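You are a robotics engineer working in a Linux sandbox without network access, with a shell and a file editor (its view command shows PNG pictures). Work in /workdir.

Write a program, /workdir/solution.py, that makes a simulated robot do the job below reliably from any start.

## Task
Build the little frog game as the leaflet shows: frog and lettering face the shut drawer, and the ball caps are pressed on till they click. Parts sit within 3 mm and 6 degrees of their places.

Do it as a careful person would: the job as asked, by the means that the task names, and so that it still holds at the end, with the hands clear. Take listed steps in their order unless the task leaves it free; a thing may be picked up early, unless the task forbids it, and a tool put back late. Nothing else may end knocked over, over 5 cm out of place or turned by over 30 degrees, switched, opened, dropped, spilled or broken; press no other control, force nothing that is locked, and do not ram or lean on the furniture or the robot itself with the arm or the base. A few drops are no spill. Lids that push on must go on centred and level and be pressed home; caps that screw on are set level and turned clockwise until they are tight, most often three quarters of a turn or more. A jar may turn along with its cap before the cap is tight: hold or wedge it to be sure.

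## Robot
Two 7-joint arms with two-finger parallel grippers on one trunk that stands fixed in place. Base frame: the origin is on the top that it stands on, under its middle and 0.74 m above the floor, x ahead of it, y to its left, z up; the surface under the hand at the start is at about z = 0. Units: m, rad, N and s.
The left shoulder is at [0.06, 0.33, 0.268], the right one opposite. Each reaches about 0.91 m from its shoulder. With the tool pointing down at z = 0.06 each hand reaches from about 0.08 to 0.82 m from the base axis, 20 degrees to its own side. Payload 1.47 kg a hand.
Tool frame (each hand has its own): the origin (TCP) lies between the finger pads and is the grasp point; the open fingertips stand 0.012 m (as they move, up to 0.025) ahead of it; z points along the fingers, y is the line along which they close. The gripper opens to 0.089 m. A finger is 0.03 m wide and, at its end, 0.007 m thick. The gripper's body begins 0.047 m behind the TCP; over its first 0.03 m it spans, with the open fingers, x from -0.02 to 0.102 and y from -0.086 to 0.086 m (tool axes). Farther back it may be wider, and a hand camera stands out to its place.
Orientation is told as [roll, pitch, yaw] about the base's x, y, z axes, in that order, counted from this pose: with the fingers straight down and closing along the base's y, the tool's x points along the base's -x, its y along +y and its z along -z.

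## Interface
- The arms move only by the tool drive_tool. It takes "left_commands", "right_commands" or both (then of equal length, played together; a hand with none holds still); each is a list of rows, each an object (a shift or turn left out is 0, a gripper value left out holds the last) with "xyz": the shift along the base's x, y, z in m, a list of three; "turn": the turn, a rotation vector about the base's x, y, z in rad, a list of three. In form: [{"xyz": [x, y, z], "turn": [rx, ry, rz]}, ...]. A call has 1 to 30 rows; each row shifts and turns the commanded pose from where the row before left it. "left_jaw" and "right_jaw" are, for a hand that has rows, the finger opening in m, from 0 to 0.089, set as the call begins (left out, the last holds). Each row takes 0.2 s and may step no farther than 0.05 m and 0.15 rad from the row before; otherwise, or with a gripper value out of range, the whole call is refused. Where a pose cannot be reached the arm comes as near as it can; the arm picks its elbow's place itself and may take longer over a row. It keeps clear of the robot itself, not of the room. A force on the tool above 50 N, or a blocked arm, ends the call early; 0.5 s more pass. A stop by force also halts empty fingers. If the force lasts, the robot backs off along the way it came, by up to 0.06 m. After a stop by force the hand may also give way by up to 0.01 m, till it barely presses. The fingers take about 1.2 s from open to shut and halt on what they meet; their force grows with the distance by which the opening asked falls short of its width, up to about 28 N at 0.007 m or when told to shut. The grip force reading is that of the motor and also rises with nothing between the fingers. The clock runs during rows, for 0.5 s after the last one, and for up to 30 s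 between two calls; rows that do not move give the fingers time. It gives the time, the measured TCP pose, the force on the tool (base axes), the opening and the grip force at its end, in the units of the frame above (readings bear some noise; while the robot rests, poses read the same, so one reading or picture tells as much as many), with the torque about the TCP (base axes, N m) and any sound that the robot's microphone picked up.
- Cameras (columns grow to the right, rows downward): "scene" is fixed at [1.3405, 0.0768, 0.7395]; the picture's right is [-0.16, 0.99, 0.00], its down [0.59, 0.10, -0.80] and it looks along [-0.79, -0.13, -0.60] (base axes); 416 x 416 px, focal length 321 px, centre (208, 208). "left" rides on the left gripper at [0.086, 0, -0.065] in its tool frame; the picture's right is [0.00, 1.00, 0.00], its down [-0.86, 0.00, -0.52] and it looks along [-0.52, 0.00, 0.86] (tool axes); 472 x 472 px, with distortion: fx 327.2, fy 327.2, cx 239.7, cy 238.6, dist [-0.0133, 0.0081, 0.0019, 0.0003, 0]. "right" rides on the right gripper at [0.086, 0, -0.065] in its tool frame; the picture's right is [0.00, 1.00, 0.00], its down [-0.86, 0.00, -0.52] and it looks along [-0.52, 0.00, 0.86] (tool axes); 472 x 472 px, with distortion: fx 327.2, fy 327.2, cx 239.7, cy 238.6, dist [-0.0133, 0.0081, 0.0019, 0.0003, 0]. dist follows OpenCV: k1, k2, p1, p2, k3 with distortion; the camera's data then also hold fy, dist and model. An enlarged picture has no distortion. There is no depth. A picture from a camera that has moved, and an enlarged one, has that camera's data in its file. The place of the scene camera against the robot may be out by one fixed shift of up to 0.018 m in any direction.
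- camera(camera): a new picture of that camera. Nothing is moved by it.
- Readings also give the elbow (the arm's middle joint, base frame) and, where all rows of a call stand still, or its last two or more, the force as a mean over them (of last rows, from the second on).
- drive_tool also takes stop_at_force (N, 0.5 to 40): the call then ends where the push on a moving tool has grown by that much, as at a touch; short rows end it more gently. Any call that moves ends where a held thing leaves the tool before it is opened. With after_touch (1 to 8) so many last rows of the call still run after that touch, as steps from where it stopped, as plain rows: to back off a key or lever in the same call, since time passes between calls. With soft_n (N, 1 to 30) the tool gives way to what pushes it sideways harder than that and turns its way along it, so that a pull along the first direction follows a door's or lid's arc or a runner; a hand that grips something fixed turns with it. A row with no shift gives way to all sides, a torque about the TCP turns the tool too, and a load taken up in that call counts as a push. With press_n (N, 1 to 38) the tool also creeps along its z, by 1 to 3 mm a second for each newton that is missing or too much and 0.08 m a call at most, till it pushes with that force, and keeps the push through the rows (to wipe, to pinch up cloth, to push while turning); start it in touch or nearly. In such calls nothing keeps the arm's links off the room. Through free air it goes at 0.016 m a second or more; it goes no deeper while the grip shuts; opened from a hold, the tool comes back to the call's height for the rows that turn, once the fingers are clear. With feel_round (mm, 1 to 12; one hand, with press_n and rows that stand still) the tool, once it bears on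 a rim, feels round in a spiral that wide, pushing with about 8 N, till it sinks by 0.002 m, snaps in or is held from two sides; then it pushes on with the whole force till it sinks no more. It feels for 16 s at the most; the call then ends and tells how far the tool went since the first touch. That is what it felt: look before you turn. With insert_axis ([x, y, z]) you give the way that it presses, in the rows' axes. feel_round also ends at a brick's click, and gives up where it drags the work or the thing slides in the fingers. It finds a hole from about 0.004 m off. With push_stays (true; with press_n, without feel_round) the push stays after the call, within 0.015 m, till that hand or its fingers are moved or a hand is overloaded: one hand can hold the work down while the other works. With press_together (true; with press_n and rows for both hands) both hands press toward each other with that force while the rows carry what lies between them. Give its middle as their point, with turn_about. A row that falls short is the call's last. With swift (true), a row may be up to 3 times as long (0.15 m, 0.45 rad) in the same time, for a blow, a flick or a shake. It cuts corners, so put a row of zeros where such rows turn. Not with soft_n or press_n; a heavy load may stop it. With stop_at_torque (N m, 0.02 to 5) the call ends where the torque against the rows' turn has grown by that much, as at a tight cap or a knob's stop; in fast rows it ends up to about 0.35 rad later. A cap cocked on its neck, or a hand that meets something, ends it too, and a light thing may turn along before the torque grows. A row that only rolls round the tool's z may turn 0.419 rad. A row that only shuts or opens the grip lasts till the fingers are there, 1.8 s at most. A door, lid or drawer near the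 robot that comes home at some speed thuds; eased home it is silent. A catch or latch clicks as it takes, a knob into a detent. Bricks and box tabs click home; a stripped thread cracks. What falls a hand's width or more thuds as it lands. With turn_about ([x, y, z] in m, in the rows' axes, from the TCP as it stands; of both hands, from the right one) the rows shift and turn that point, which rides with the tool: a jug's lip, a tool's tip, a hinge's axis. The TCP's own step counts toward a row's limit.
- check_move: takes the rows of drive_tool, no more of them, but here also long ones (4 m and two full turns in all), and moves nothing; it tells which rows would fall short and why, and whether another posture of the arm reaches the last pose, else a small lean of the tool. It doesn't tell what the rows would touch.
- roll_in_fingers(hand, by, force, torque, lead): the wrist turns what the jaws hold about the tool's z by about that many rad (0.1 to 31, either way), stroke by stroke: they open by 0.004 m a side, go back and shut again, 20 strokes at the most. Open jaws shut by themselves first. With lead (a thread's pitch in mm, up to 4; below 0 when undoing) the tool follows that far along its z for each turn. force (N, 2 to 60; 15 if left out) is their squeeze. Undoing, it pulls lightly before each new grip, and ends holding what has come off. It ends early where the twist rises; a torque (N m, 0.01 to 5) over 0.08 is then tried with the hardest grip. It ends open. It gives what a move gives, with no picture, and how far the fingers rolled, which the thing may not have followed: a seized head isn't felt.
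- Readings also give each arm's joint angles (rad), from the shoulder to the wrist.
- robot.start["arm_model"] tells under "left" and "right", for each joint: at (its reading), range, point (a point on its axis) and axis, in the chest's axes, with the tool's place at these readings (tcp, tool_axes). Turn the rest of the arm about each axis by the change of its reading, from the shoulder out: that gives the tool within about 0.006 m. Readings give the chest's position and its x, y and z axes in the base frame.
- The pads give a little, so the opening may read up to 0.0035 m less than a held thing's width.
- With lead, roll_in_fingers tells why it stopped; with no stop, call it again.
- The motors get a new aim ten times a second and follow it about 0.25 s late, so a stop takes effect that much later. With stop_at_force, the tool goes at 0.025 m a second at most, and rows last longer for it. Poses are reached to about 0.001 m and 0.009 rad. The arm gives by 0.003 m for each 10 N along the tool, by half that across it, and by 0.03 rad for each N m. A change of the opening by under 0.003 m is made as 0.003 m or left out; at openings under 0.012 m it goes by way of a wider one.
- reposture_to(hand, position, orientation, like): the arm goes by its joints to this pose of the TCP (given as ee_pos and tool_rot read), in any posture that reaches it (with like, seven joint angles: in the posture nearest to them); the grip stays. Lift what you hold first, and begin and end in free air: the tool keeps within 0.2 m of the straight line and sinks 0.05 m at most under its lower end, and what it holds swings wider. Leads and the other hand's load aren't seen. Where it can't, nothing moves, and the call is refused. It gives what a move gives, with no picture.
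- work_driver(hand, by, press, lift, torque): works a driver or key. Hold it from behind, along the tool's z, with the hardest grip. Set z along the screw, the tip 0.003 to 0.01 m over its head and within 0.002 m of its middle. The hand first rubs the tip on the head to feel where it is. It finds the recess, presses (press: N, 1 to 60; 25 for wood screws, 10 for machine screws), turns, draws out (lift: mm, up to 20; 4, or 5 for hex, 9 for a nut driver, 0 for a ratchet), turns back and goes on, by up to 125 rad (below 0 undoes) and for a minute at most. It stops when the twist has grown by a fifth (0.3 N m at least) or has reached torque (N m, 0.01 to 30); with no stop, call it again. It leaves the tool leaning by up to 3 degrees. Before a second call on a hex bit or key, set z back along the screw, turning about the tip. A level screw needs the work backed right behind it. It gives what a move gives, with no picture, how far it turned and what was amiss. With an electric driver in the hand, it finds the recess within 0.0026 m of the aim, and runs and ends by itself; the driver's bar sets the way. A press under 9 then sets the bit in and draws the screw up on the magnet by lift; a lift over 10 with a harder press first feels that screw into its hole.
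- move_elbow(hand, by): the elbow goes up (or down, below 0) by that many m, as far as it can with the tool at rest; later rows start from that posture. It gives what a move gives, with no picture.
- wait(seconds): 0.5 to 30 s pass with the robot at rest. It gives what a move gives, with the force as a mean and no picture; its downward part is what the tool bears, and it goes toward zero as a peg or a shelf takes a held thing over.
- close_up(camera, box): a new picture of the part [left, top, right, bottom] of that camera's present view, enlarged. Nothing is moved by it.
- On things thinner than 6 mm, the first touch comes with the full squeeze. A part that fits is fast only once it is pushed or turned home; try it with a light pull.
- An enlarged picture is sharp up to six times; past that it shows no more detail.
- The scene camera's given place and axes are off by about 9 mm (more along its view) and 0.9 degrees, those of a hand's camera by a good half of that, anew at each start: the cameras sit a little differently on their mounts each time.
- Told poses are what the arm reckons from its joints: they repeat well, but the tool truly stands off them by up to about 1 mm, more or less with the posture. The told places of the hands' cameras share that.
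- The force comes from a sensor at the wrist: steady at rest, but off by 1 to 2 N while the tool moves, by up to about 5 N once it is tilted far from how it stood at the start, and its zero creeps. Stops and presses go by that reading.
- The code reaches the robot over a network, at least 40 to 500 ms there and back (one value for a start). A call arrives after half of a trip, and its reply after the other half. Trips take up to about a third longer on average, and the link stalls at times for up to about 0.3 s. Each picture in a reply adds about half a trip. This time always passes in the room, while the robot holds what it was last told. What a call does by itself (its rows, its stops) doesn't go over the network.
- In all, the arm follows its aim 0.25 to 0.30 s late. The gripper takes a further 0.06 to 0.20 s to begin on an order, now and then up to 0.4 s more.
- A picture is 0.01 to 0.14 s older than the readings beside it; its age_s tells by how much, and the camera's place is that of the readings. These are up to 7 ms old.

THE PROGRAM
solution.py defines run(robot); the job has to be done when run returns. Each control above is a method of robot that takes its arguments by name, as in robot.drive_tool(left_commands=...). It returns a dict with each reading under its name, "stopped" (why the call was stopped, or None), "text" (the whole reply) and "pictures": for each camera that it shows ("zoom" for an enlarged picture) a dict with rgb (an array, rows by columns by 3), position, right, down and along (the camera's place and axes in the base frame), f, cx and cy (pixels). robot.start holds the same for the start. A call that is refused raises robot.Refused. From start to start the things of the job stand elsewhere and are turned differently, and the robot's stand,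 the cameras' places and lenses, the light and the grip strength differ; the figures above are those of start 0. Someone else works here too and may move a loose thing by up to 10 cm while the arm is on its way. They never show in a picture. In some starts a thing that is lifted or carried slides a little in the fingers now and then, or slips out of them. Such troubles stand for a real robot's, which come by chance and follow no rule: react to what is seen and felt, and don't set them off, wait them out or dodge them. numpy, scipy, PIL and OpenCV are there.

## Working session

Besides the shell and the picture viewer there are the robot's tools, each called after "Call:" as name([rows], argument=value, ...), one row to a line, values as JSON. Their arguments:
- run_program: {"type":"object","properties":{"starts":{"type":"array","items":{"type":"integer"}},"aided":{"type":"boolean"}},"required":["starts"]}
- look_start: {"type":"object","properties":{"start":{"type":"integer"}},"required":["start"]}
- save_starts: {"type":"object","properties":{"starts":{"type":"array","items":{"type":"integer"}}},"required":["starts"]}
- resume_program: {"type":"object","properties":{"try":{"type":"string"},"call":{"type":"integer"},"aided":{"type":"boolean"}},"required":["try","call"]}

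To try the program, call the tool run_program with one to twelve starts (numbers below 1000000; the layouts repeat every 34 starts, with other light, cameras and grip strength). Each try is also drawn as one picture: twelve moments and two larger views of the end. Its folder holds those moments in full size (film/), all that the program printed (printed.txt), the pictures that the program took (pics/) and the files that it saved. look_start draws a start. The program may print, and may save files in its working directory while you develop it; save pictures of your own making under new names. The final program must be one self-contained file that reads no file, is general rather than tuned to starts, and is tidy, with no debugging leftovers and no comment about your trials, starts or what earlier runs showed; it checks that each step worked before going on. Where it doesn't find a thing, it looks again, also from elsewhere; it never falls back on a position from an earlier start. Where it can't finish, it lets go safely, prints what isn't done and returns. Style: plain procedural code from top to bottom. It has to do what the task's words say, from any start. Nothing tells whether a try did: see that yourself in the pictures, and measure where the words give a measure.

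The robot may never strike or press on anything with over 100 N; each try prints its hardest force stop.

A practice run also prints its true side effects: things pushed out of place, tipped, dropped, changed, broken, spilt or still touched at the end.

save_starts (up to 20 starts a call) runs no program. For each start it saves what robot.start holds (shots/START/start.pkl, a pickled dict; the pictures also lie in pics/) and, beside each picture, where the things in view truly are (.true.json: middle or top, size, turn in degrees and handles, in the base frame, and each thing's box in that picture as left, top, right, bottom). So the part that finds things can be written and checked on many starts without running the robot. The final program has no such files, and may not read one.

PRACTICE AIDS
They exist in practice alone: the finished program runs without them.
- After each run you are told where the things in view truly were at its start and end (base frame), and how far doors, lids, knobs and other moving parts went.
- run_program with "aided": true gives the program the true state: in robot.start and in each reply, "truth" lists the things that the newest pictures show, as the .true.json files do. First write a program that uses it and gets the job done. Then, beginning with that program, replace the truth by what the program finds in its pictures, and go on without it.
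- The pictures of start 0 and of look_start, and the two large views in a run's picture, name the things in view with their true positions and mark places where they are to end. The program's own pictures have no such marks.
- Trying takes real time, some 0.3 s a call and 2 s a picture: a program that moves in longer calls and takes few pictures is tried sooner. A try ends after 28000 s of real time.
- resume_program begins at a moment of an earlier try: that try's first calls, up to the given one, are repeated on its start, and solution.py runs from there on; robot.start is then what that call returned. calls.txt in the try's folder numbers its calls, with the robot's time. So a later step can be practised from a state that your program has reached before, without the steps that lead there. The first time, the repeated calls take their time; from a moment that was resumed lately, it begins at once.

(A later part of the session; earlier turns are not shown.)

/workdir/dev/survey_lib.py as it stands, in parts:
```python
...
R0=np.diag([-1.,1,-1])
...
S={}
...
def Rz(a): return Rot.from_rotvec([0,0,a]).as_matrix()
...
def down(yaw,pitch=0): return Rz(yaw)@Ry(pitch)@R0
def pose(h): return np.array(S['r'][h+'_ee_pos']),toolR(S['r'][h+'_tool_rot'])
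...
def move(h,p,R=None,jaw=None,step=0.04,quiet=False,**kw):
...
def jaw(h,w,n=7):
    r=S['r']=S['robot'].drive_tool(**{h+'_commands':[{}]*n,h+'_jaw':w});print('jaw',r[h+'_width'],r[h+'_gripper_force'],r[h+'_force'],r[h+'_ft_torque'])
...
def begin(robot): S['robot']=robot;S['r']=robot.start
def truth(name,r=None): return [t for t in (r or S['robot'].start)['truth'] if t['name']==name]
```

View /tmp/a.png

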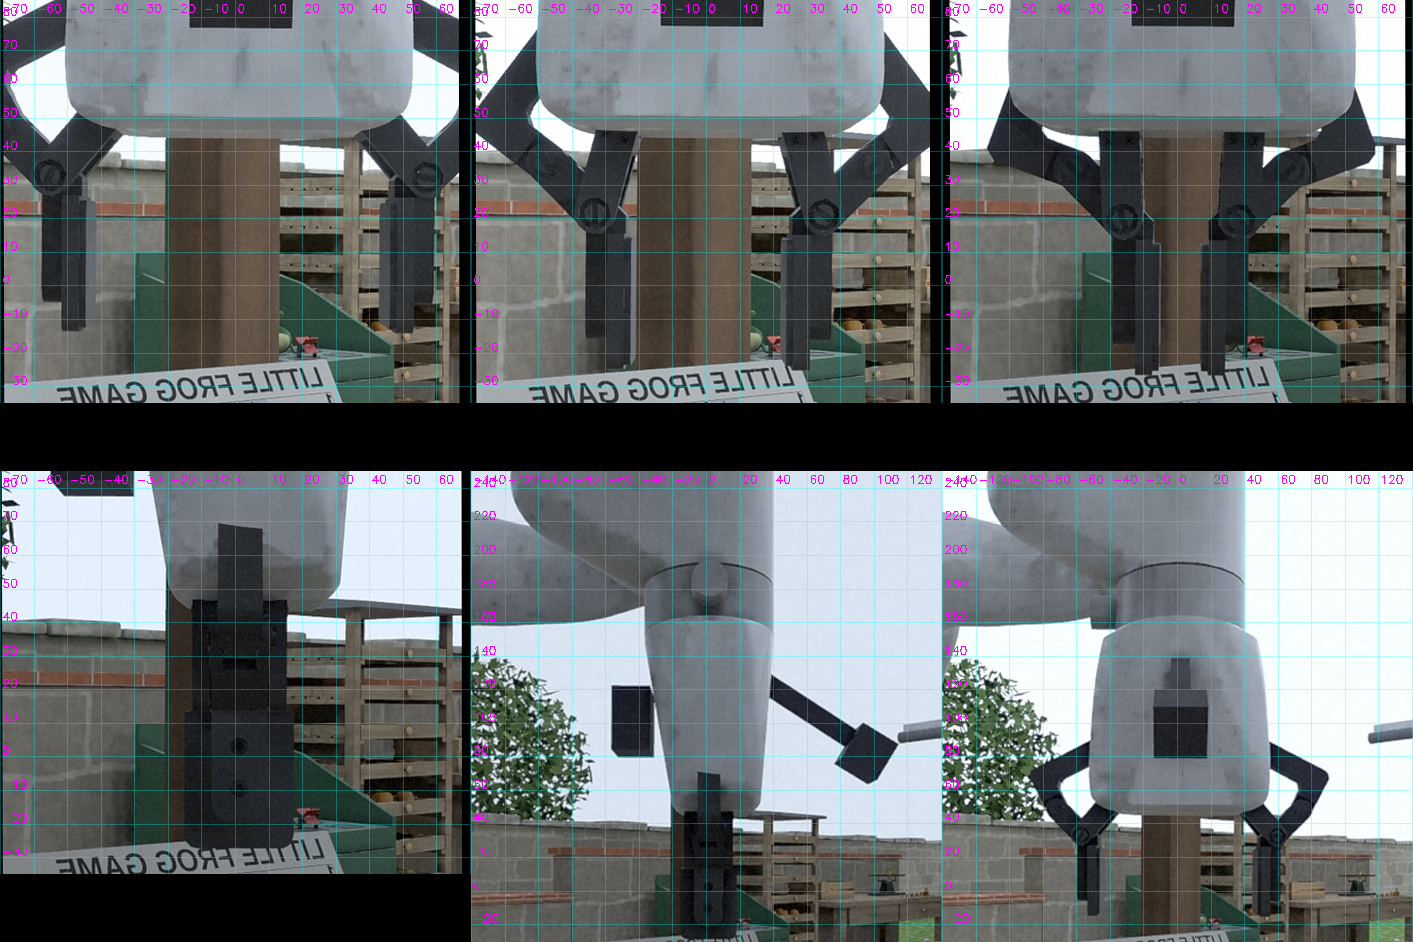

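```bash
cd /workdir
cat > dev/t.py <<'E'
def run(robot):
    begin(robot)
    move('left',[0.13,0.82,0.40],down(1.5+.6));print(S['r']['left_joint angles'],S['r']['left_elbow'])
    def tr(name):
        r=robot.camera(camera='scene');t=truth(name,r)[0];print(name,t['centre'],t['yaw'],t['tilt']);return np.array(t['centre'])*[1,1,0],np.radians(t['yaw'])
    move('right',[.35,0,.3],down(np.radians(-135)))
    for X in [(.194,.265,.06),(.23,.301,.06),(.103,.039,.133),(.138,.004,.133)]:
        for y in ([-135,45] if X[2]<.1 else [-45,-225]):
            p,R=pose('right');dy=np.radians(y+135) if y!=45 else -np.pi
            t=robot.check_move(right_commands=[{'turn':[0,0,dy*.5]},{'turn':[0,0,dy*.5]},{'xyz':list(np.r_[X[:2],.25]-p)},{'xyz':[0,0,X[2]-.25]}])['text'];print(X,y,t)
    c,a=tr('game case')
    P=c+Rz(a)@[.109,.099,0];y=a-np.pi/2*0
    move('right',P+[0,0,.25],down(y),jaw=.05)
    c,a=tr('game case');P=c+Rz(a)@[.109,.099,0];y=a
    move('right',P+[0,0,.25],down(y))
    move('right',P+[0,0,.155],down(y),stop_at_force=10);jaw('right',0)
    for i in range(4):
        p,R=pose('right')
        r=S['r']=robot.drive_tool(right_commands=[{'turn':[0,0,-.04]}]*10,turn_about=list((c-p)*[1,1,0]))
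        print(r['right_force'],r['right_ft_torque'],r['right_width'],r['right_tool_rot'],r['stopped']);tr('game case')
    p,R=pose('right')
    move('right',p+[.04,0,0],step=.01);tr('game case')
    move('right',p+[.04,.03,0],step=.01);tr('game case')
    move('right',p+[.04,.03,.01],step=.005);tr('game case')
    move('right',p+[.04,.03,.04],step=.005);tr('game case')
    move('right',p+[.04,.03,0],step=.005);tr('game case')
    jaw('right',.05);move('right',p+[.04,.03,.15])
    c,a=tr('score drawer')
    for yy in(0,-.055):
        P=c+Rz(a)@[.034,yy,0];R=down(a-np.pi/2-np.pi)@np.eye(3)
        R=Rot.from_rotvec(np.cross([0,0,1],[1,0,0])*-0.0).as_matrix()@R
        move('right',P+[0,0,.12],R,jaw=.03);move('right',P+[0,0,.035],R,stop_at_force=10);jaw('right',0)
        move('right',P+[0,0,.1],R);tr('score drawer');S['r']=robot.wait(seconds=5);print(S['r']['right_force'],S['r']['right_ft_torque']);tr('score drawer')
        move('right',P+[0,0,.037],R);jaw('right',.03);move('right',P+[0,0,.12],R)
E
cat dev/survey_lib.py dev/t.py > solution.py
```

```text
(no output)
```

Call:
run_program(starts=[15], aided=true)

```text
start 15: the program ran to its end; ended at 106 s after 57 calls; force stops 1, the hardest at 56 N; side effects: none; picture: runs/013_start15/film.png
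truly, at the start (base frame, m): game case middle [0.441, -0.035, 0.089], turned -149.0 degrees; back board middle [0.138, 0.074, 0.07], turned 135.0 degrees; side board middle [0.173, 0.11, 0.053], turned 135.0 degrees; side board middle [0.209, 0.145, 0.053], turned 135.0 degrees; frog middle [0.49, -0.276, 0.033], turned 141.0 degrees; mill post middle [0.368, 0.163, 0.03], turned 135.0 degrees; bridge middle [0.283, 0.247, 0.033], turned -135.0 degrees; mill post middle [0.332, 0.198, 0.03], turned 135.0 degrees; bridge middle [0.23, 0.301, 0.033], turned -135.0 degrees; mill wheel middle [0.756, -0.472, 0.015], turned 31.0 degrees; score drawer middle [0.692, -0.205, 0.019], turned 135.0 degrees; ball cap middle [0.821, -0.311, 0.013], turned -13.0 degrees; ball cap middle [0.567, -0.385, 0.013], turned -67.0 degrees; leaflet middle [0.376, -0.54, 0.133], turned 131.0 degrees
truly, at the end (base frame, m): game case middle [0.419, -0.086, 0.089], turned -156.0 degrees; back board middle [0.138, 0.074, 0.07], turned 135.0 degrees; side board middle [0.209, 0.145, 0.053], turned 135.0 degrees; frog middle [0.49, -0.276, 0.033], turned 141.0 degrees; mill post middle [0.368, 0.163, 0.03], turned 135.0 degrees; bridge middle [0.283, 0.247, 0.033], turned -135.0 degrees; mill post middle [0.332, 0.198, 0.03], turned 135.0 degrees; bridge middle [0.23, 0.301, 0.033], turned -135.0 degrees; mill wheel middle [0.756, -0.472, 0.015], turned 31.0 degrees; score drawer middle [0.696, -0.201, 0.019], turned 135.0 degrees; ball cap middle [0.821, -0.311, 0.013], turned -13.0 degrees; ball cap middle [0.567, -0.385, 0.013], turned -67.0 degrees
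5, 0.089] -152.0 0
r t 53.3 [0.3407 0.0404 0.1537] err [ 0.2 -0.2 -0.6] rot 0.002 F [-0.3, 0.0, 0.2] T [0.01, -0.04, 0.0] w 0.0 19.6 j7 1.979  
game case [0.412, -0.085, 0.089] -152.0 0
jaw 0.0499 0.0 [-0.3, -0.1, 0.4] [0.02, -0.06, 0.01]
r t 58.8 [0.3405 0.0398 0.3045] err [ 0.  -0.8  0.2] rot 0.000 F [-0.2, -0.1, 0.1] T [0.02, -0.04, 0.0] w 0.0499 0.0 j7 1.979  
score drawer [0.692, -0.205, 0.019] 135.0 0
r t 62.4 [ 0.5563 -0.0991  0.1933] err [-111.7   81.9   73.3] rot 0.641 F [-0.5, 1.4, 0.3] T [0.07, -0.03, 0.0] w 0.03 0.0 j7 0.23 stopped in row 11 (right hand): the force on the tool passed its limit at 56 N (the readings are from after the stop); the commanded pose is now the measured one 
r t 63.9 [ 0.5567 -0.0995  0.1931] err [-111.3   81.5  158.1] rot 0.634 F [0.4, 1.7, 1.6] T [0.02, -0.06, 0.01] w 0.03 0.1 j7 0.223 stopped in row 1 (right hand): the force on the tool changed by as much as was asked; the commanded pose now lies on the row's line, as far along as the tool got 
jaw 0.0 19.7 [-0.3, 0.3, 0.0] [-0.04, -0.06, 0.0]
r t 68.8 [ 0.6684 -0.1814  0.1005] err [ 0.4 -0.4  0.5] rot 0.005 F [0.1, 0.2, 0.1] T [0.0, 0.01, 0.0] w 0.0 19.9 j7 -0.618  
score drawer [0.692, -0.205, 0.019] 135.0 0
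[0.1, 0.1, 0.2] [-0.01, 0.01, 0.0]
score drawer [0.692, -0.205, 0.019] 135.0 0
r t 77.2 [ 0.6743 -0.1791  0.0533] err [ 6.3  1.9 16.3] rot 0.016 F [-1.6, -0.3, 21.2] T [-0.1, 0.24, 0.0] w 0.0 18.9 j7 -0.623  
jaw 0.03 0.0 [0.0, 0.1, 0.2] [-0.01, 0.0, 0.0]
r t 82.1 [ 0.6624 -0.1822  0.1042] err [ -5.6  -1.2 -15.8] rot 0.014 F [-0.1, -0.2, 0.2] T [0.05, -0.03, 0.0] w 0.03 0.0 j7 -0.613  
r t 83.4 [ 0.707  -0.1422  0.12  ] err [ 0.2 -0.1  0. ] rot 0.004 F [0.0, -0.3, -0.1] T [0.06, -0.02, 0.0] w 0.03 0.0 j7 -0.559  
r t 87.8 [ 0.7063 -0.1422  0.0349] err [-0.5 -0.1 -0.1] rot 0.009 F [-0.2, -0.1, 0.7] T [0.02, -0.02, 0.01] w 0.03 0.1 j7 -0.569  
jaw 0.0047 23.4 [-0.9, -0.5, 2.4] [-0.02, -0.04, 0.0]
r t 92.2 [ 0.7067 -0.1418  0.0991] err [-0.1  0.3 -0.9] rot 0.002 F [-0.5, -0.1, -1.5] T [0.14, -0.11, 0.0] w 0.0047 23.7 j7 -0.553  
score drawer [0.696, -0.201, 0.082] 135.0 0
[-0.3, -0.3, -1.7] [0.17, -0.07, 0.0]
score drawer [0.696, -0.201, 0.082] 135.0 0
r t 100.7 [ 0.707  -0.1421  0.037 ] err [ 0.2 -0.   0. ] rot 0.005 F [-0.3, -0.5, -1.3] T [0.2, -0.07, 0.01] w 0.0047 23.6 j7 -0.553  
jaw 0.03 0.0 [-0.1, -0.3, 0.1] [0.06, -0.01, 0.0]
r t 105.3 [ 0.7074 -0.1424  0.1199] err [ 0.6 -0.3 -0.1] rot 0.002 F [-0.2, -0.2, 0.6] T [0.04, -0.04, 0.0] w 0.03 0.2 j7 -0.564
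```

```bash
cd /workdir; head -30 runs/013*/printed.txt | cut -c1-250
```

```text
l t 5.7 [0.1304 0.8202 0.3991] err [ 0.4  0.2 -0.9] rot 0.006 F [-0.1, -0.3, -0.2] T [0.04, -0.02, -0.01] w 0.0889 0.1 j7 -2.231  
[0.572, -0.333, -1.719, 1.424, -0.335, 1.662, -2.231] [0.0009, 0.4299, 0.5418]
r t 10.0 [0.3495 0.0012 0.2998] err [-0.5  1.2 -0.2] rot 0.004 F [-0.1, -0.1, -0.1] T [0.02, -0.03, 0.0] w 0.0889 0.1 j7 0.106  
(0.194, 0.265, 0.06) -135 right hand would fall short: row 4 (row 4: the arm would meet the other arm; short by 0.169 m and 0.0 rad; no clear posture reaches the last pose from here; it does with the tool turned by [0.192, 0.192, 0.0] rad about the b
(0.194, 0.265, 0.06) 45 right hand would fall short: row 3, 4 (row 3: the arm would meet the robot's body; short by 0.073 m and 0.0 rad; no clear posture reaches the last pose from here; it does with the tool turned by [-0.192, 0.192, 0.0] rad about 
(0.23, 0.301, 0.06) -135 every row is in reach
(0.23, 0.301, 0.06) 45 right hand would fall short: row 3, 4 (row 3: joint 7 at its end (1 is at the shoulder); short by 0.046 m and 0.0 rad; another posture of the arm reaches the last pose)
(0.103, 0.039, 0.133) -45 every row is in reach
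(0.103, 0.039, 0.133) -225 every row is in reach
(0.138, 0.004, 0.133) -45 every row is in reach
(0.138, 0.004, 0.133) -225 every row is in reach
game case [0.441, -0.035, 0.089] -149.0 0
r t 16.6 [ 0.399  -0.1763  0.2495] err [ 0.4 -0.3 -0.5] rot 0.007 F [0.0, 0.0, -0.1] T [0.01, 0.0, 0.01] w 0.0499 0.0 j7 0.073  
game case [0.441, -0.035, 0.089] -149.0 0
r t 19.1 [ 0.398  -0.1761  0.2502] err [-0.6 -0.1  0.2] rot 0.007 F [-0.6, 0.0, 0.3] T [0.0, -0.09, 0.0] w 0.0499 0.0 j7 0.091  
r t 23.9 [ 0.3988 -0.1766  0.1547] err [ 0.2 -0.6 -0.3] rot 0.003 F [0.0, 0.1, 0.4] T [0.0, 0.01, 0.01] w 0.0499 0.0 j7 0.04  
jaw 0.0 19.2 [0.0, 0.0, 0.2] [0.02, -0.01, 0.0]
[0.2, 0.3, 0.2] [-0.02, 0.03, 0.0] 0.0 [0.0, 0.002, -2.995] None
game case [0.412, -0.085, 0.089] -152.0 0
[-0.1, -0.5, -0.2] [0.08, -0.02, 0.0] 0.0 [-0.002, 0.0, 2.881] None
game case [0.412, -0.085, 0.089] -152.0 0
[-0.4, -0.1, 0.1] [0.02, -0.06, 0.0] 0.0 [-0.004, 0.001, 2.487] None
game case [0.412, -0.085, 0.089] -152.0 0
[0.2, 0.0, 0.0] [0.0, 0.03, 0.0] 0.0 [-0.005, 0.0, 2.086] None
game case [0.412, -0.085, 0.089] -152.0 0
r t 43.0 [0.3404 0.0106 0.1545] err [-0.1  0.   0.2] rot 0.000 F [-0.4, 0.1, 0.4] T [-0.01, -0.07, 0.0] w 0.0 19.3 j7 1.939  
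game case [0.412, -0.085, 0.089] -152.0 0
r t 45.4 [0.3416 0.0413 0.1548] err [1.1 0.7 0.5] rot 0.003 F [0.1, -0.2, 0.2] T [0.04, -0.01, 0.0] w 0.0 19.9 j7 1.977  
game case [0.412, -0.085, 0.089] -152.0 0
r t 47.4 [0.3397 0.0399 0.1644] err [-0.8 -0.7  0.1] rot 0.000 F [0.0, -0.3, 0.3] T [0.05, 0.0, -0.01] w 0.0 19.8 j7 1.979  
```

```bash
cd /workdir
cat >> dev/survey_lib.py <<'E'
def fk(h,q):
    m=S['robot'].start['arm_model'][h];R=np.eye(3);t=np.zeros(3)
    for a,p,x in zip(m['axis'],m['point'],np.array(q)-m['at']):
        Q=Rot.from_rotvec(np.array(a)/np.linalg.norm(a)*x).as_matrix();t=t+R@(p-Q@p);R=R@Q
    return R@m['tcp']+t+S['robot'].start['chest position'],R@np.array(m['tool_axes']).T
def posture(h,q):
    p,R=fk(h,q);S['r']=S['robot'].reposture_to(hand=h,position=list(p),orientation=list(Rot.from_matrix(R@R0.T).as_euler('xyz')),like=list(q))
    print('posture',p,S['r'][h+'_joint angles'],S['r']['time_s'])
E
cat > dev/t.py <<'E'
def run(robot):
    begin(robot)
    def tr(name):
        r=robot.camera(camera='scene');t=truth(name,r)[0];print(name,t['centre'],t['yaw'],t['tilt']);return np.array(t['centre'])*[1,1,0],np.radians(t['yaw'])
    move('left',[0.3,0.65,0.42],down(1.5))
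    move('right',[.35,0,.3],down(np.radians(-135)))
    for az in(.6,1.1,1.6,2.2):
        try: posture('left',[-az,.35,0,.9,0,1.5,-1])
        except Exception as e: print(e);continue
        for X in [(.194,.265,.06)]:
            for pit in(0,-.25,.25):
                p,R=pose('right')
                t=robot.check_move(right_commands=[{'turn':list(R[:,1]*pit)},{'xyz':list(np.r_[X[:2],.2]-p)},{'xyz':[0,0,X[2]-.2]}])['text'];print(' ',pit,t[27:110])
    for k in range(3):
        c,a=tr('game case');P=c+Rz(a)@[.109,.099,0];y=a
        move('right',P+[0,0,.25],down(y),jaw=.05,quiet=True)
        move('right',P+[0,0,.205],down(y),quiet=True)
        if np.linalg.norm(tr('game case')[0]-c)<.002:break
    move('right',P+[0,0,.155],down(y),stop_at_force=10);jaw('right',0)
    if S['r']['right_width']<.015: return
    for i in range(3):
        p,R=pose('right')
        r=S['r']=robot.drive_tool(right_commands=[{'turn':[0,0,-.04]}]*10,turn_about=list((c-p)*[1,1,0]))
        print(r['right_force'],r['right_ft_torque'],r['right_width'],np.degrees(r['right_tool_rot']),r['stopped']);tr('game case')
    p,R=pose('right')
    move('right',p+[.03,0,0],step=.01);tr('game case')
    move('right',p+[.03,.03,0],step=.01);tr('game case')
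    move('right',p+[.03,.03,.01],step=.005);tr('game case')
    move('right',p+[.03,.03,.04],step=.005);tr('game case')
    move('right',p+[.03,.03,0],step=.005);tr('game case')
    jaw('right',.05);move('right',p+[.03,.03,.15])
E
cat dev/survey_lib.py dev/t.py > solution.py
```

```text
(no output)
```

Call:
run_program(starts=[15], aided=true)

```text
start 15: the program ran to its end; ended at 61 s after 42 calls; force stops 0; side effects: none; picture: runs/014_start15/film.png
truly, at the start (base frame, m): game case middle [0.441, -0.035, 0.089], turned -149.0 degrees; back board middle [0.138, 0.074, 0.07], turned 135.0 degrees; side board middle [0.173, 0.11, 0.053], turned 135.0 degrees; side board middle [0.209, 0.145, 0.053], turned 135.0 degrees; frog middle [0.49, -0.276, 0.033], turned 141.0 degrees; mill post middle [0.368, 0.163, 0.03], turned 135.0 degrees; bridge middle [0.283, 0.247, 0.033], turned -135.0 degrees; mill post middle [0.332, 0.198, 0.03], turned 135.0 degrees; bridge middle [0.23, 0.301, 0.033], turned -135.0 degrees; mill wheel middle [0.756, -0.472, 0.015], turned 31.0 degrees; score drawer middle [0.692, -0.205, 0.019], turned 135.0 degrees; ball cap middle [0.821, -0.311, 0.013], turned -13.0 degrees; ball cap middle [0.567, -0.385, 0.013], turned -67.0 degrees; leaflet middle [0.376, -0.54, 0.133], turned 131.0 degrees
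truly, at the end (base frame, m): game case middle [0.435, -0.023, 0.089], turned -176.0 degrees; back board middle [0.138, 0.074, 0.07], turned 135.0 degrees; side board middle [0.173, 0.11, 0.053], turned 135.0 degrees; side board middle [0.209, 0.145, 0.053], turned 135.0 degrees; frog middle [0.49, -0.276, 0.033], turned 141.0 degrees; mill post middle [0.368, 0.163, 0.03], turned 135.0 degrees; bridge middle [0.283, 0.247, 0.033], turned -135.0 degrees; mill post middle [0.332, 0.198, 0.03], turned 135.0 degrees; bridge middle [0.23, 0.301, 0.033], turned -135.0 degrees; mill wheel middle [0.756, -0.472, 0.015], turned 31.0 degrees; score drawer middle [0.692, -0.205, 0.019], turned 135.0 degrees; ball cap middle [0.821, -0.311, 0.013], turned -13.0 degrees; ball cap middle [0.567, -0.385, 0.013], turned -67.0 degrees
0.085 m and 0.0 rad; 
posture [0.042  0.9445 0.5077] [-1.58, 0.351, -0.038, 0.899, 0.021, 1.503, -1.012] 16.6
  0 : row 2, 3 (row 2: the arm would meet the other arm; short by 0.057 m and 0.0 rad; 
  -0.25 : row 2, 3 (row 2: the arm would meet the other arm; short by 0.063 m and 0.0 rad; 
  0.25 : row 2, 3 (row 2: the arm would meet the other arm; short by 0.049 m and 0.0 rad; 
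posture [-0.3018  0.8271  0.5077] [-2.175, 0.353, -0.037, 0.895, 0.016, 1.503, -1.009] 20.4
  0 : row 2, 3 (row 2: the arm would meet the other arm; short by 0.02 m and 0.0 rad; n
  -0.25 : row 2, 3 (row 2: the arm would meet the other arm; short by 0.017 m and 0.0 rad; 
  0.25 : row 2, 3 (row 2: the arm would meet the other arm; short by 0.019 m and 0.0 rad; 
game case [0.441, -0.035, 0.089] -149.0 0
game case [0.441, -0.035, 0.089] -149.0 0
r t 29.2 [ 0.3984 -0.1755  0.1554] err [-0.2  0.5  0.4] rot 0.002 F [0.0, -0.1, 0.0] T [0.03, 0.0, 0.0] w 0.0499 0.1 j7 0.047  
jaw 0.0218 24.8 [0.8, -2.9, 0.2] [-0.05, -0.12, -0.08]
[0.4, -2.5, 0.1] [-0.04, -0.08, 0.57] 0.0246 [   0.1146    0.1146 -170.7987] None
game case [0.426, -0.023, 0.089] -164.0 0
[0.2, 0.0, 0.1] [0.01, 0.02, 0.0] 0.0 [ -0.1146   0.2865 165.0118] stopped in row 10 (right hand): the held thing left the tool; the commanded pose is now the measured one
game case [0.435, -0.023, 0.089] -176.0 0
[-0.5, -0.3, -0.1] [0.06, -0.08, -0.01] 0.0 [  0.       0.4011 141.9789] None
game case [0.435, -0.023, 0.089] -176.0 0
r t 44.5 [ 0.3251 -0.0458  0.1562] err [ 0.3 -0.4 -0.2] rot 0.001 F [-0.3, -0.2, 0.1] T [0.04, -0.05, 0.0] w 0.0 20.3 j7 1.518  
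game case [0.435, -0.023, 0.089] -176.0 0
r t 46.9 [ 0.3246 -0.0151  0.1567] err [-0.2  0.3  0.3] rot 0.001 F [0.0, -0.1, 0.3] T [0.02, -0.02, 0.0] w 0.0 20.0 j7 1.555  
game case [0.435, -0.023, 0.089] -176.0 0
r t 48.8 [ 0.3243 -0.0153  0.166 ] err [-0.5  0.1 -0.4] rot 0.000 F [-0.8, -0.1, 0.5] T [0.02, -0.13, -0.01] w 0.0 19.4 j7 1.557  
game case [0.435, -0.023, 0.089] -176.0 0
r t 51.8 [ 0.3251 -0.0159  0.1964] err [ 0.3 -0.5 -0. ] rot 0.000 F [-0.2, 0.1, 0.3] T [0.0, -0.03, 0.01] w 0.0 19.3 j7 1.557  
game case [0.435, -0.023, 0.089] -176.0 0
r t 55.1 [ 0.3252 -0.0149  0.1568] err [0.4 0.5 0.4] rot 0.000 F [0.0, 0.1, 0.5] T [0.0, -0.01, 0.0] w 0.0 19.6 j7 1.552  
game case [0.435, -0.023, 0.089] -176.0 0
jaw 0.0499 0.1 [-0.1, -0.2, 0.8] [0.04, -0.02, 0.01]
r t 60.6 [ 0.3251 -0.0156  0.3066] err [ 0.3 -0.2  0.2] rot 0.002 F [0.4, -0.1, 0.3] T [0.03, 0.06, 0.0] w 0.0499 0.0 j7 1.567
```

```bash
cd /workdir; head -24 runs/014*/printed.txt | cut -c1-200
```

```text
l t 3.8 [0.3005 0.6514 0.4199] err [ 0.5  1.4 -0.1] rot 0.003 F [0.1, 0.1, -0.1] T [-0.01, 0.01, -0.02] w 0.0889 0.1 j7 -2.334  
r t 8.1 [0.3497 0.0005 0.2993] err [-0.3  0.5 -0.7] rot 0.005 F [-0.1, 0.0, 0.4] T [0.01, -0.02, 0.01] w 0.0889 0.2 j7 0.11  
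posture [0.5673 0.6771 0.5077] [-0.595, 0.351, -0.009, 0.901, 0.005, 1.501, -1.0] 10.7
  0 : row 2, 3 (row 2: the arm would meet the other arm; short by 0.091 m and 0.0 rad; 
  -0.25 : row 2, 3 (row 2: the arm would meet the other arm; short by 0.035 m and 0.0 rad; 
  0.25 : row 2, 3 (row 2: the arm would meet the other arm; short by 0.095 m and 0.0 rad; 
posture [0.3388 0.8779 0.5077] [-1.084, 0.354, -0.035, 0.89, 0.019, 1.506, -1.004] 13.7
  0 : row 2, 3 (row 2: the arm would meet the other arm; short by 0.088 m and 0.0 rad; 
  -0.25 : row 2, 3 (row 2: the arm would meet the other arm; short by 0.088 m and 0.0 rad; 
  0.25 : row 2, 3 (row 2: the arm would meet the other arm; short by 0.085 m and 0.0 rad; 
posture [0.042  0.9445 0.5077] [-1.58, 0.351, -0.038, 0.899, 0.021, 1.503, -1.012] 16.6
  0 : row 2, 3 (row 2: the arm would meet the other arm; short by 0.057 m and 0.0 rad; 
  -0.25 : row 2, 3 (row 2: the arm would meet the other arm; short by 0.063 m and 0.0 rad; 
  0.25 : row 2, 3 (row 2: the arm would meet the other arm; short by 0.049 m and 0.0 rad; 
posture [-0.3018  0.8271  0.5077] [-2.175, 0.353, -0.037, 0.895, 0.016, 1.503, -1.009] 20.4
  0 : row 2, 3 (row 2: the arm would meet the other arm; short by 0.02 m and 0.0 rad; n
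  -0.25 : row 2, 3 (row 2: the arm would meet the other arm; short by 0.017 m and 0.0 rad; 
  0.25 : row 2, 3 (row 2: the arm would meet the other arm; short by 0.019 m and 0.0 rad; 
game case [0.441, -0.035, 0.089] -149.0 0
game case [0.441, -0.035, 0.089] -149.0 0
r t 29.2 [ 0.3984 -0.1755  0.1554] err [-0.2  0.5  0.4] rot 0.002 F [0.0, -0.1, 0.0] T [0.03, 0.0, 0.0] w 0.0499 0.1 j7 0.047  
jaw 0.0218 24.8 [0.8, -2.9, 0.2] [-0.05, -0.12, -0.08]
[0.4, -2.5, 0.1] [-0.04, -0.08, 0.57] 0.0246 [   0.1146    0.1146 -170.7987] None
game case [0.426, -0.023, 0.089] -164.0 0
```

```bash
cd /workdir; ls; cat dev/survey_lib.py; ls dev runs
```

```text
dev
pics
runs
shots
solution.py
start0
import numpy as np, json, pickle, cv2
from scipy.spatial.transform import Rotation as Rot
np.set_printoptions(precision=4,suppress=True,linewidth=170)
R0=np.diag([-1.,1,-1])
CT=np.array([[0,1,0],[-0.856,0,-0.5165],[-0.5165,0,0.856]]).T
CP=np.array([0.086,0,-0.065])
S={}
def toolR(rpy): return Rot.from_euler('xyz',rpy).as_matrix()@R0
def Rz(a): return Rot.from_rotvec([0,0,a]).as_matrix()
def Ry(a): return Rot.from_rotvec([0,a,0]).as_matrix()
def down(yaw,pitch=0): return Rz(yaw)@Ry(pitch)@R0
def pose(h): return np.array(S['r'][h+'_ee_pos']),toolR(S['r'][h+'_tool_rot'])
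def wrap(a): return (a+np.pi)%(2*np.pi)-np.pi
def heading(R): 
    y=R[:,1]; return np.arctan2(-y[0],y[1])
def j7(h,p,yaw):
    s=-1 if h=='right' else 1
    az=np.arctan2(p[1]-s*0.33,p[0]-0.06)
    return wrap(s*(yaw-az)-np.pi)
def move(h,p,R=None,jaw=None,step=0.04,quiet=False,**kw):
    p0,Ra=pose(h)
    if R is None: R=Ra
    p=np.array(p,float)
    ya,yb=heading(Ra),heading(R)
    dy=wrap(yb-ya); s=-1 if h=='right' else 1
    ja=S['r'][h+'_joint angles'][6]
    je=ja+s*dy+wrap(j7(h,p,ya)-j7(h,p0,ya))
    if abs(je)>np.pi and abs(dy)>0.05: dy-=s*np.sign(je)*2*np.pi
    A=Rz(-ya)@Ra;B=Rz(-yb)@R; w=Rot.from_matrix(B@A.T).as_rotvec()
    n=int(max(np.linalg.norm(p-p0)/step,(abs(dy)+np.linalg.norm(w))/0.14))+1
    rows=[];Rp=Ra
    for i in range(1,n+1):
        Ri=Rz(ya+dy*i/n)@Rot.from_rotvec(w*i/n).as_matrix()@A
        rows.append({'xyz':list((p-p0)/n),'turn':list(Rot.from_matrix(Ri@Rp.T).as_rotvec())});Rp=Ri
    while rows:
        a={h+'_commands':rows[:30]};rows=rows[30:]
        if jaw is not None:a[h+'_jaw']=jaw
        S['r']=S['robot'].drive_tool(**a,**kw)
        if S['r']['stopped']:break
    r=S['r'];q,Rq=pose(h)
    extra=[l for l in r['text'].split('\n') if not l.split(':')[0] in r and 'joints allow' not in l]
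    if not quiet: print(h[0],'t',r['time_s'],q,'err',np.round((q-p)*1000,1),'rot %.3f'%np.linalg.norm(Rot.from_matrix(Rq@R.T).as_rotvec()),'F',r[h+'_force'],'T',r[h+'_ft_torque'],'w',r[h+'_width'],r[h+'_gripper_force'],'j7',r[h+'_joint angles'][6],r['stopped'] or '',extra or '')
    return r
def jaw(h,w,n=7):
    r=S['r']=S['robot'].drive_tool(**{h+'_commands':[{}]*n,h+'_jaw':w});print('jaw',r[h+'_width'],r[h+'_gripper_force'],r[h+'_force'],r[h+'_ft_torque'])
def campose(target,dist,yaw,pitch=0):
    R=down(yaw,pitch); al=(R@CT)[:,2]
    return np.array(target)-al*dist-R@CP,R
def pic(h,tag=None):
    r=S['robot'].camera(camera=h);P=r['pictures'][h];S['P'+h]=P
    keep(P,tag,h);return P
def keep(P,tag,h):
    if tag:
        P=dict(P);P['reading']={k:v for k,v in S['r'].items() if k not in('pictures','text')};P['hand']=h
        pickle.dump(P,open('k_%s.pkl'%tag,'wb'))
def zoom(h,X,half,tag=None):
    P=S['P'+h];q=np.array(X)-P['position'];z=q@P['along']
    u=P['cx']+P['f']*(q@P['right'])/z;v=P['cy']+P['f']*(q@P['down'])/z;s=max(39,P['f']*half/z)
    N=P['rgb'].shape[0]
    u=np.clip(u,s,N-s);v=np.clip(v,s,N-s)
    Z=S['robot'].close_up(camera=h,box=[int(u-s),int(v-s),int(u+s),int(v+s)])['pictures']['zoom']
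    keep(Z,tag,h);return Z
def begin(robot): S['robot']=robot;S['r']=robot.start
def truth(name,r=None): return [t for t in (r or S['robot'].start)['truth'] if t['name']==name]
def fk(h,q):
    m=S['robot'].start['arm_model'][h];R=np.eye(3);t=np.zeros(3)
    for a,p,x in zip(m['axis'],m['point'],np.array(q)-m['at']):
        Q=Rot.from_rotvec(np.array(a)/np.linalg.norm(a)*x).as_matrix();t=t+R@(p-Q@p);R=R@Q
    return R@m['tcp']+t+S['robot'].start['chest position'],R@np.array(m['tool_axes']).T
def posture(h,q):
    p,R=fk(h,q);S['r']=S['robot'].reposture_to(hand=h,position=list(p),orientation=list(Rot.from_matrix(R@R0.T).as_euler('xyz')),like=list(q))
    print('posture',p,S['r'][h+'_joint angles'],S['r']['time_s'])
dev:
deckfit.py
mont.py
og.py
survey_lib.py
t.py
vis.py

runs:
003_start1
004_start0
005_start0
006_start0
007_start0
008_start0
009_start0
010_start0
011_start0
012_start0
013_start15
014_start15
```

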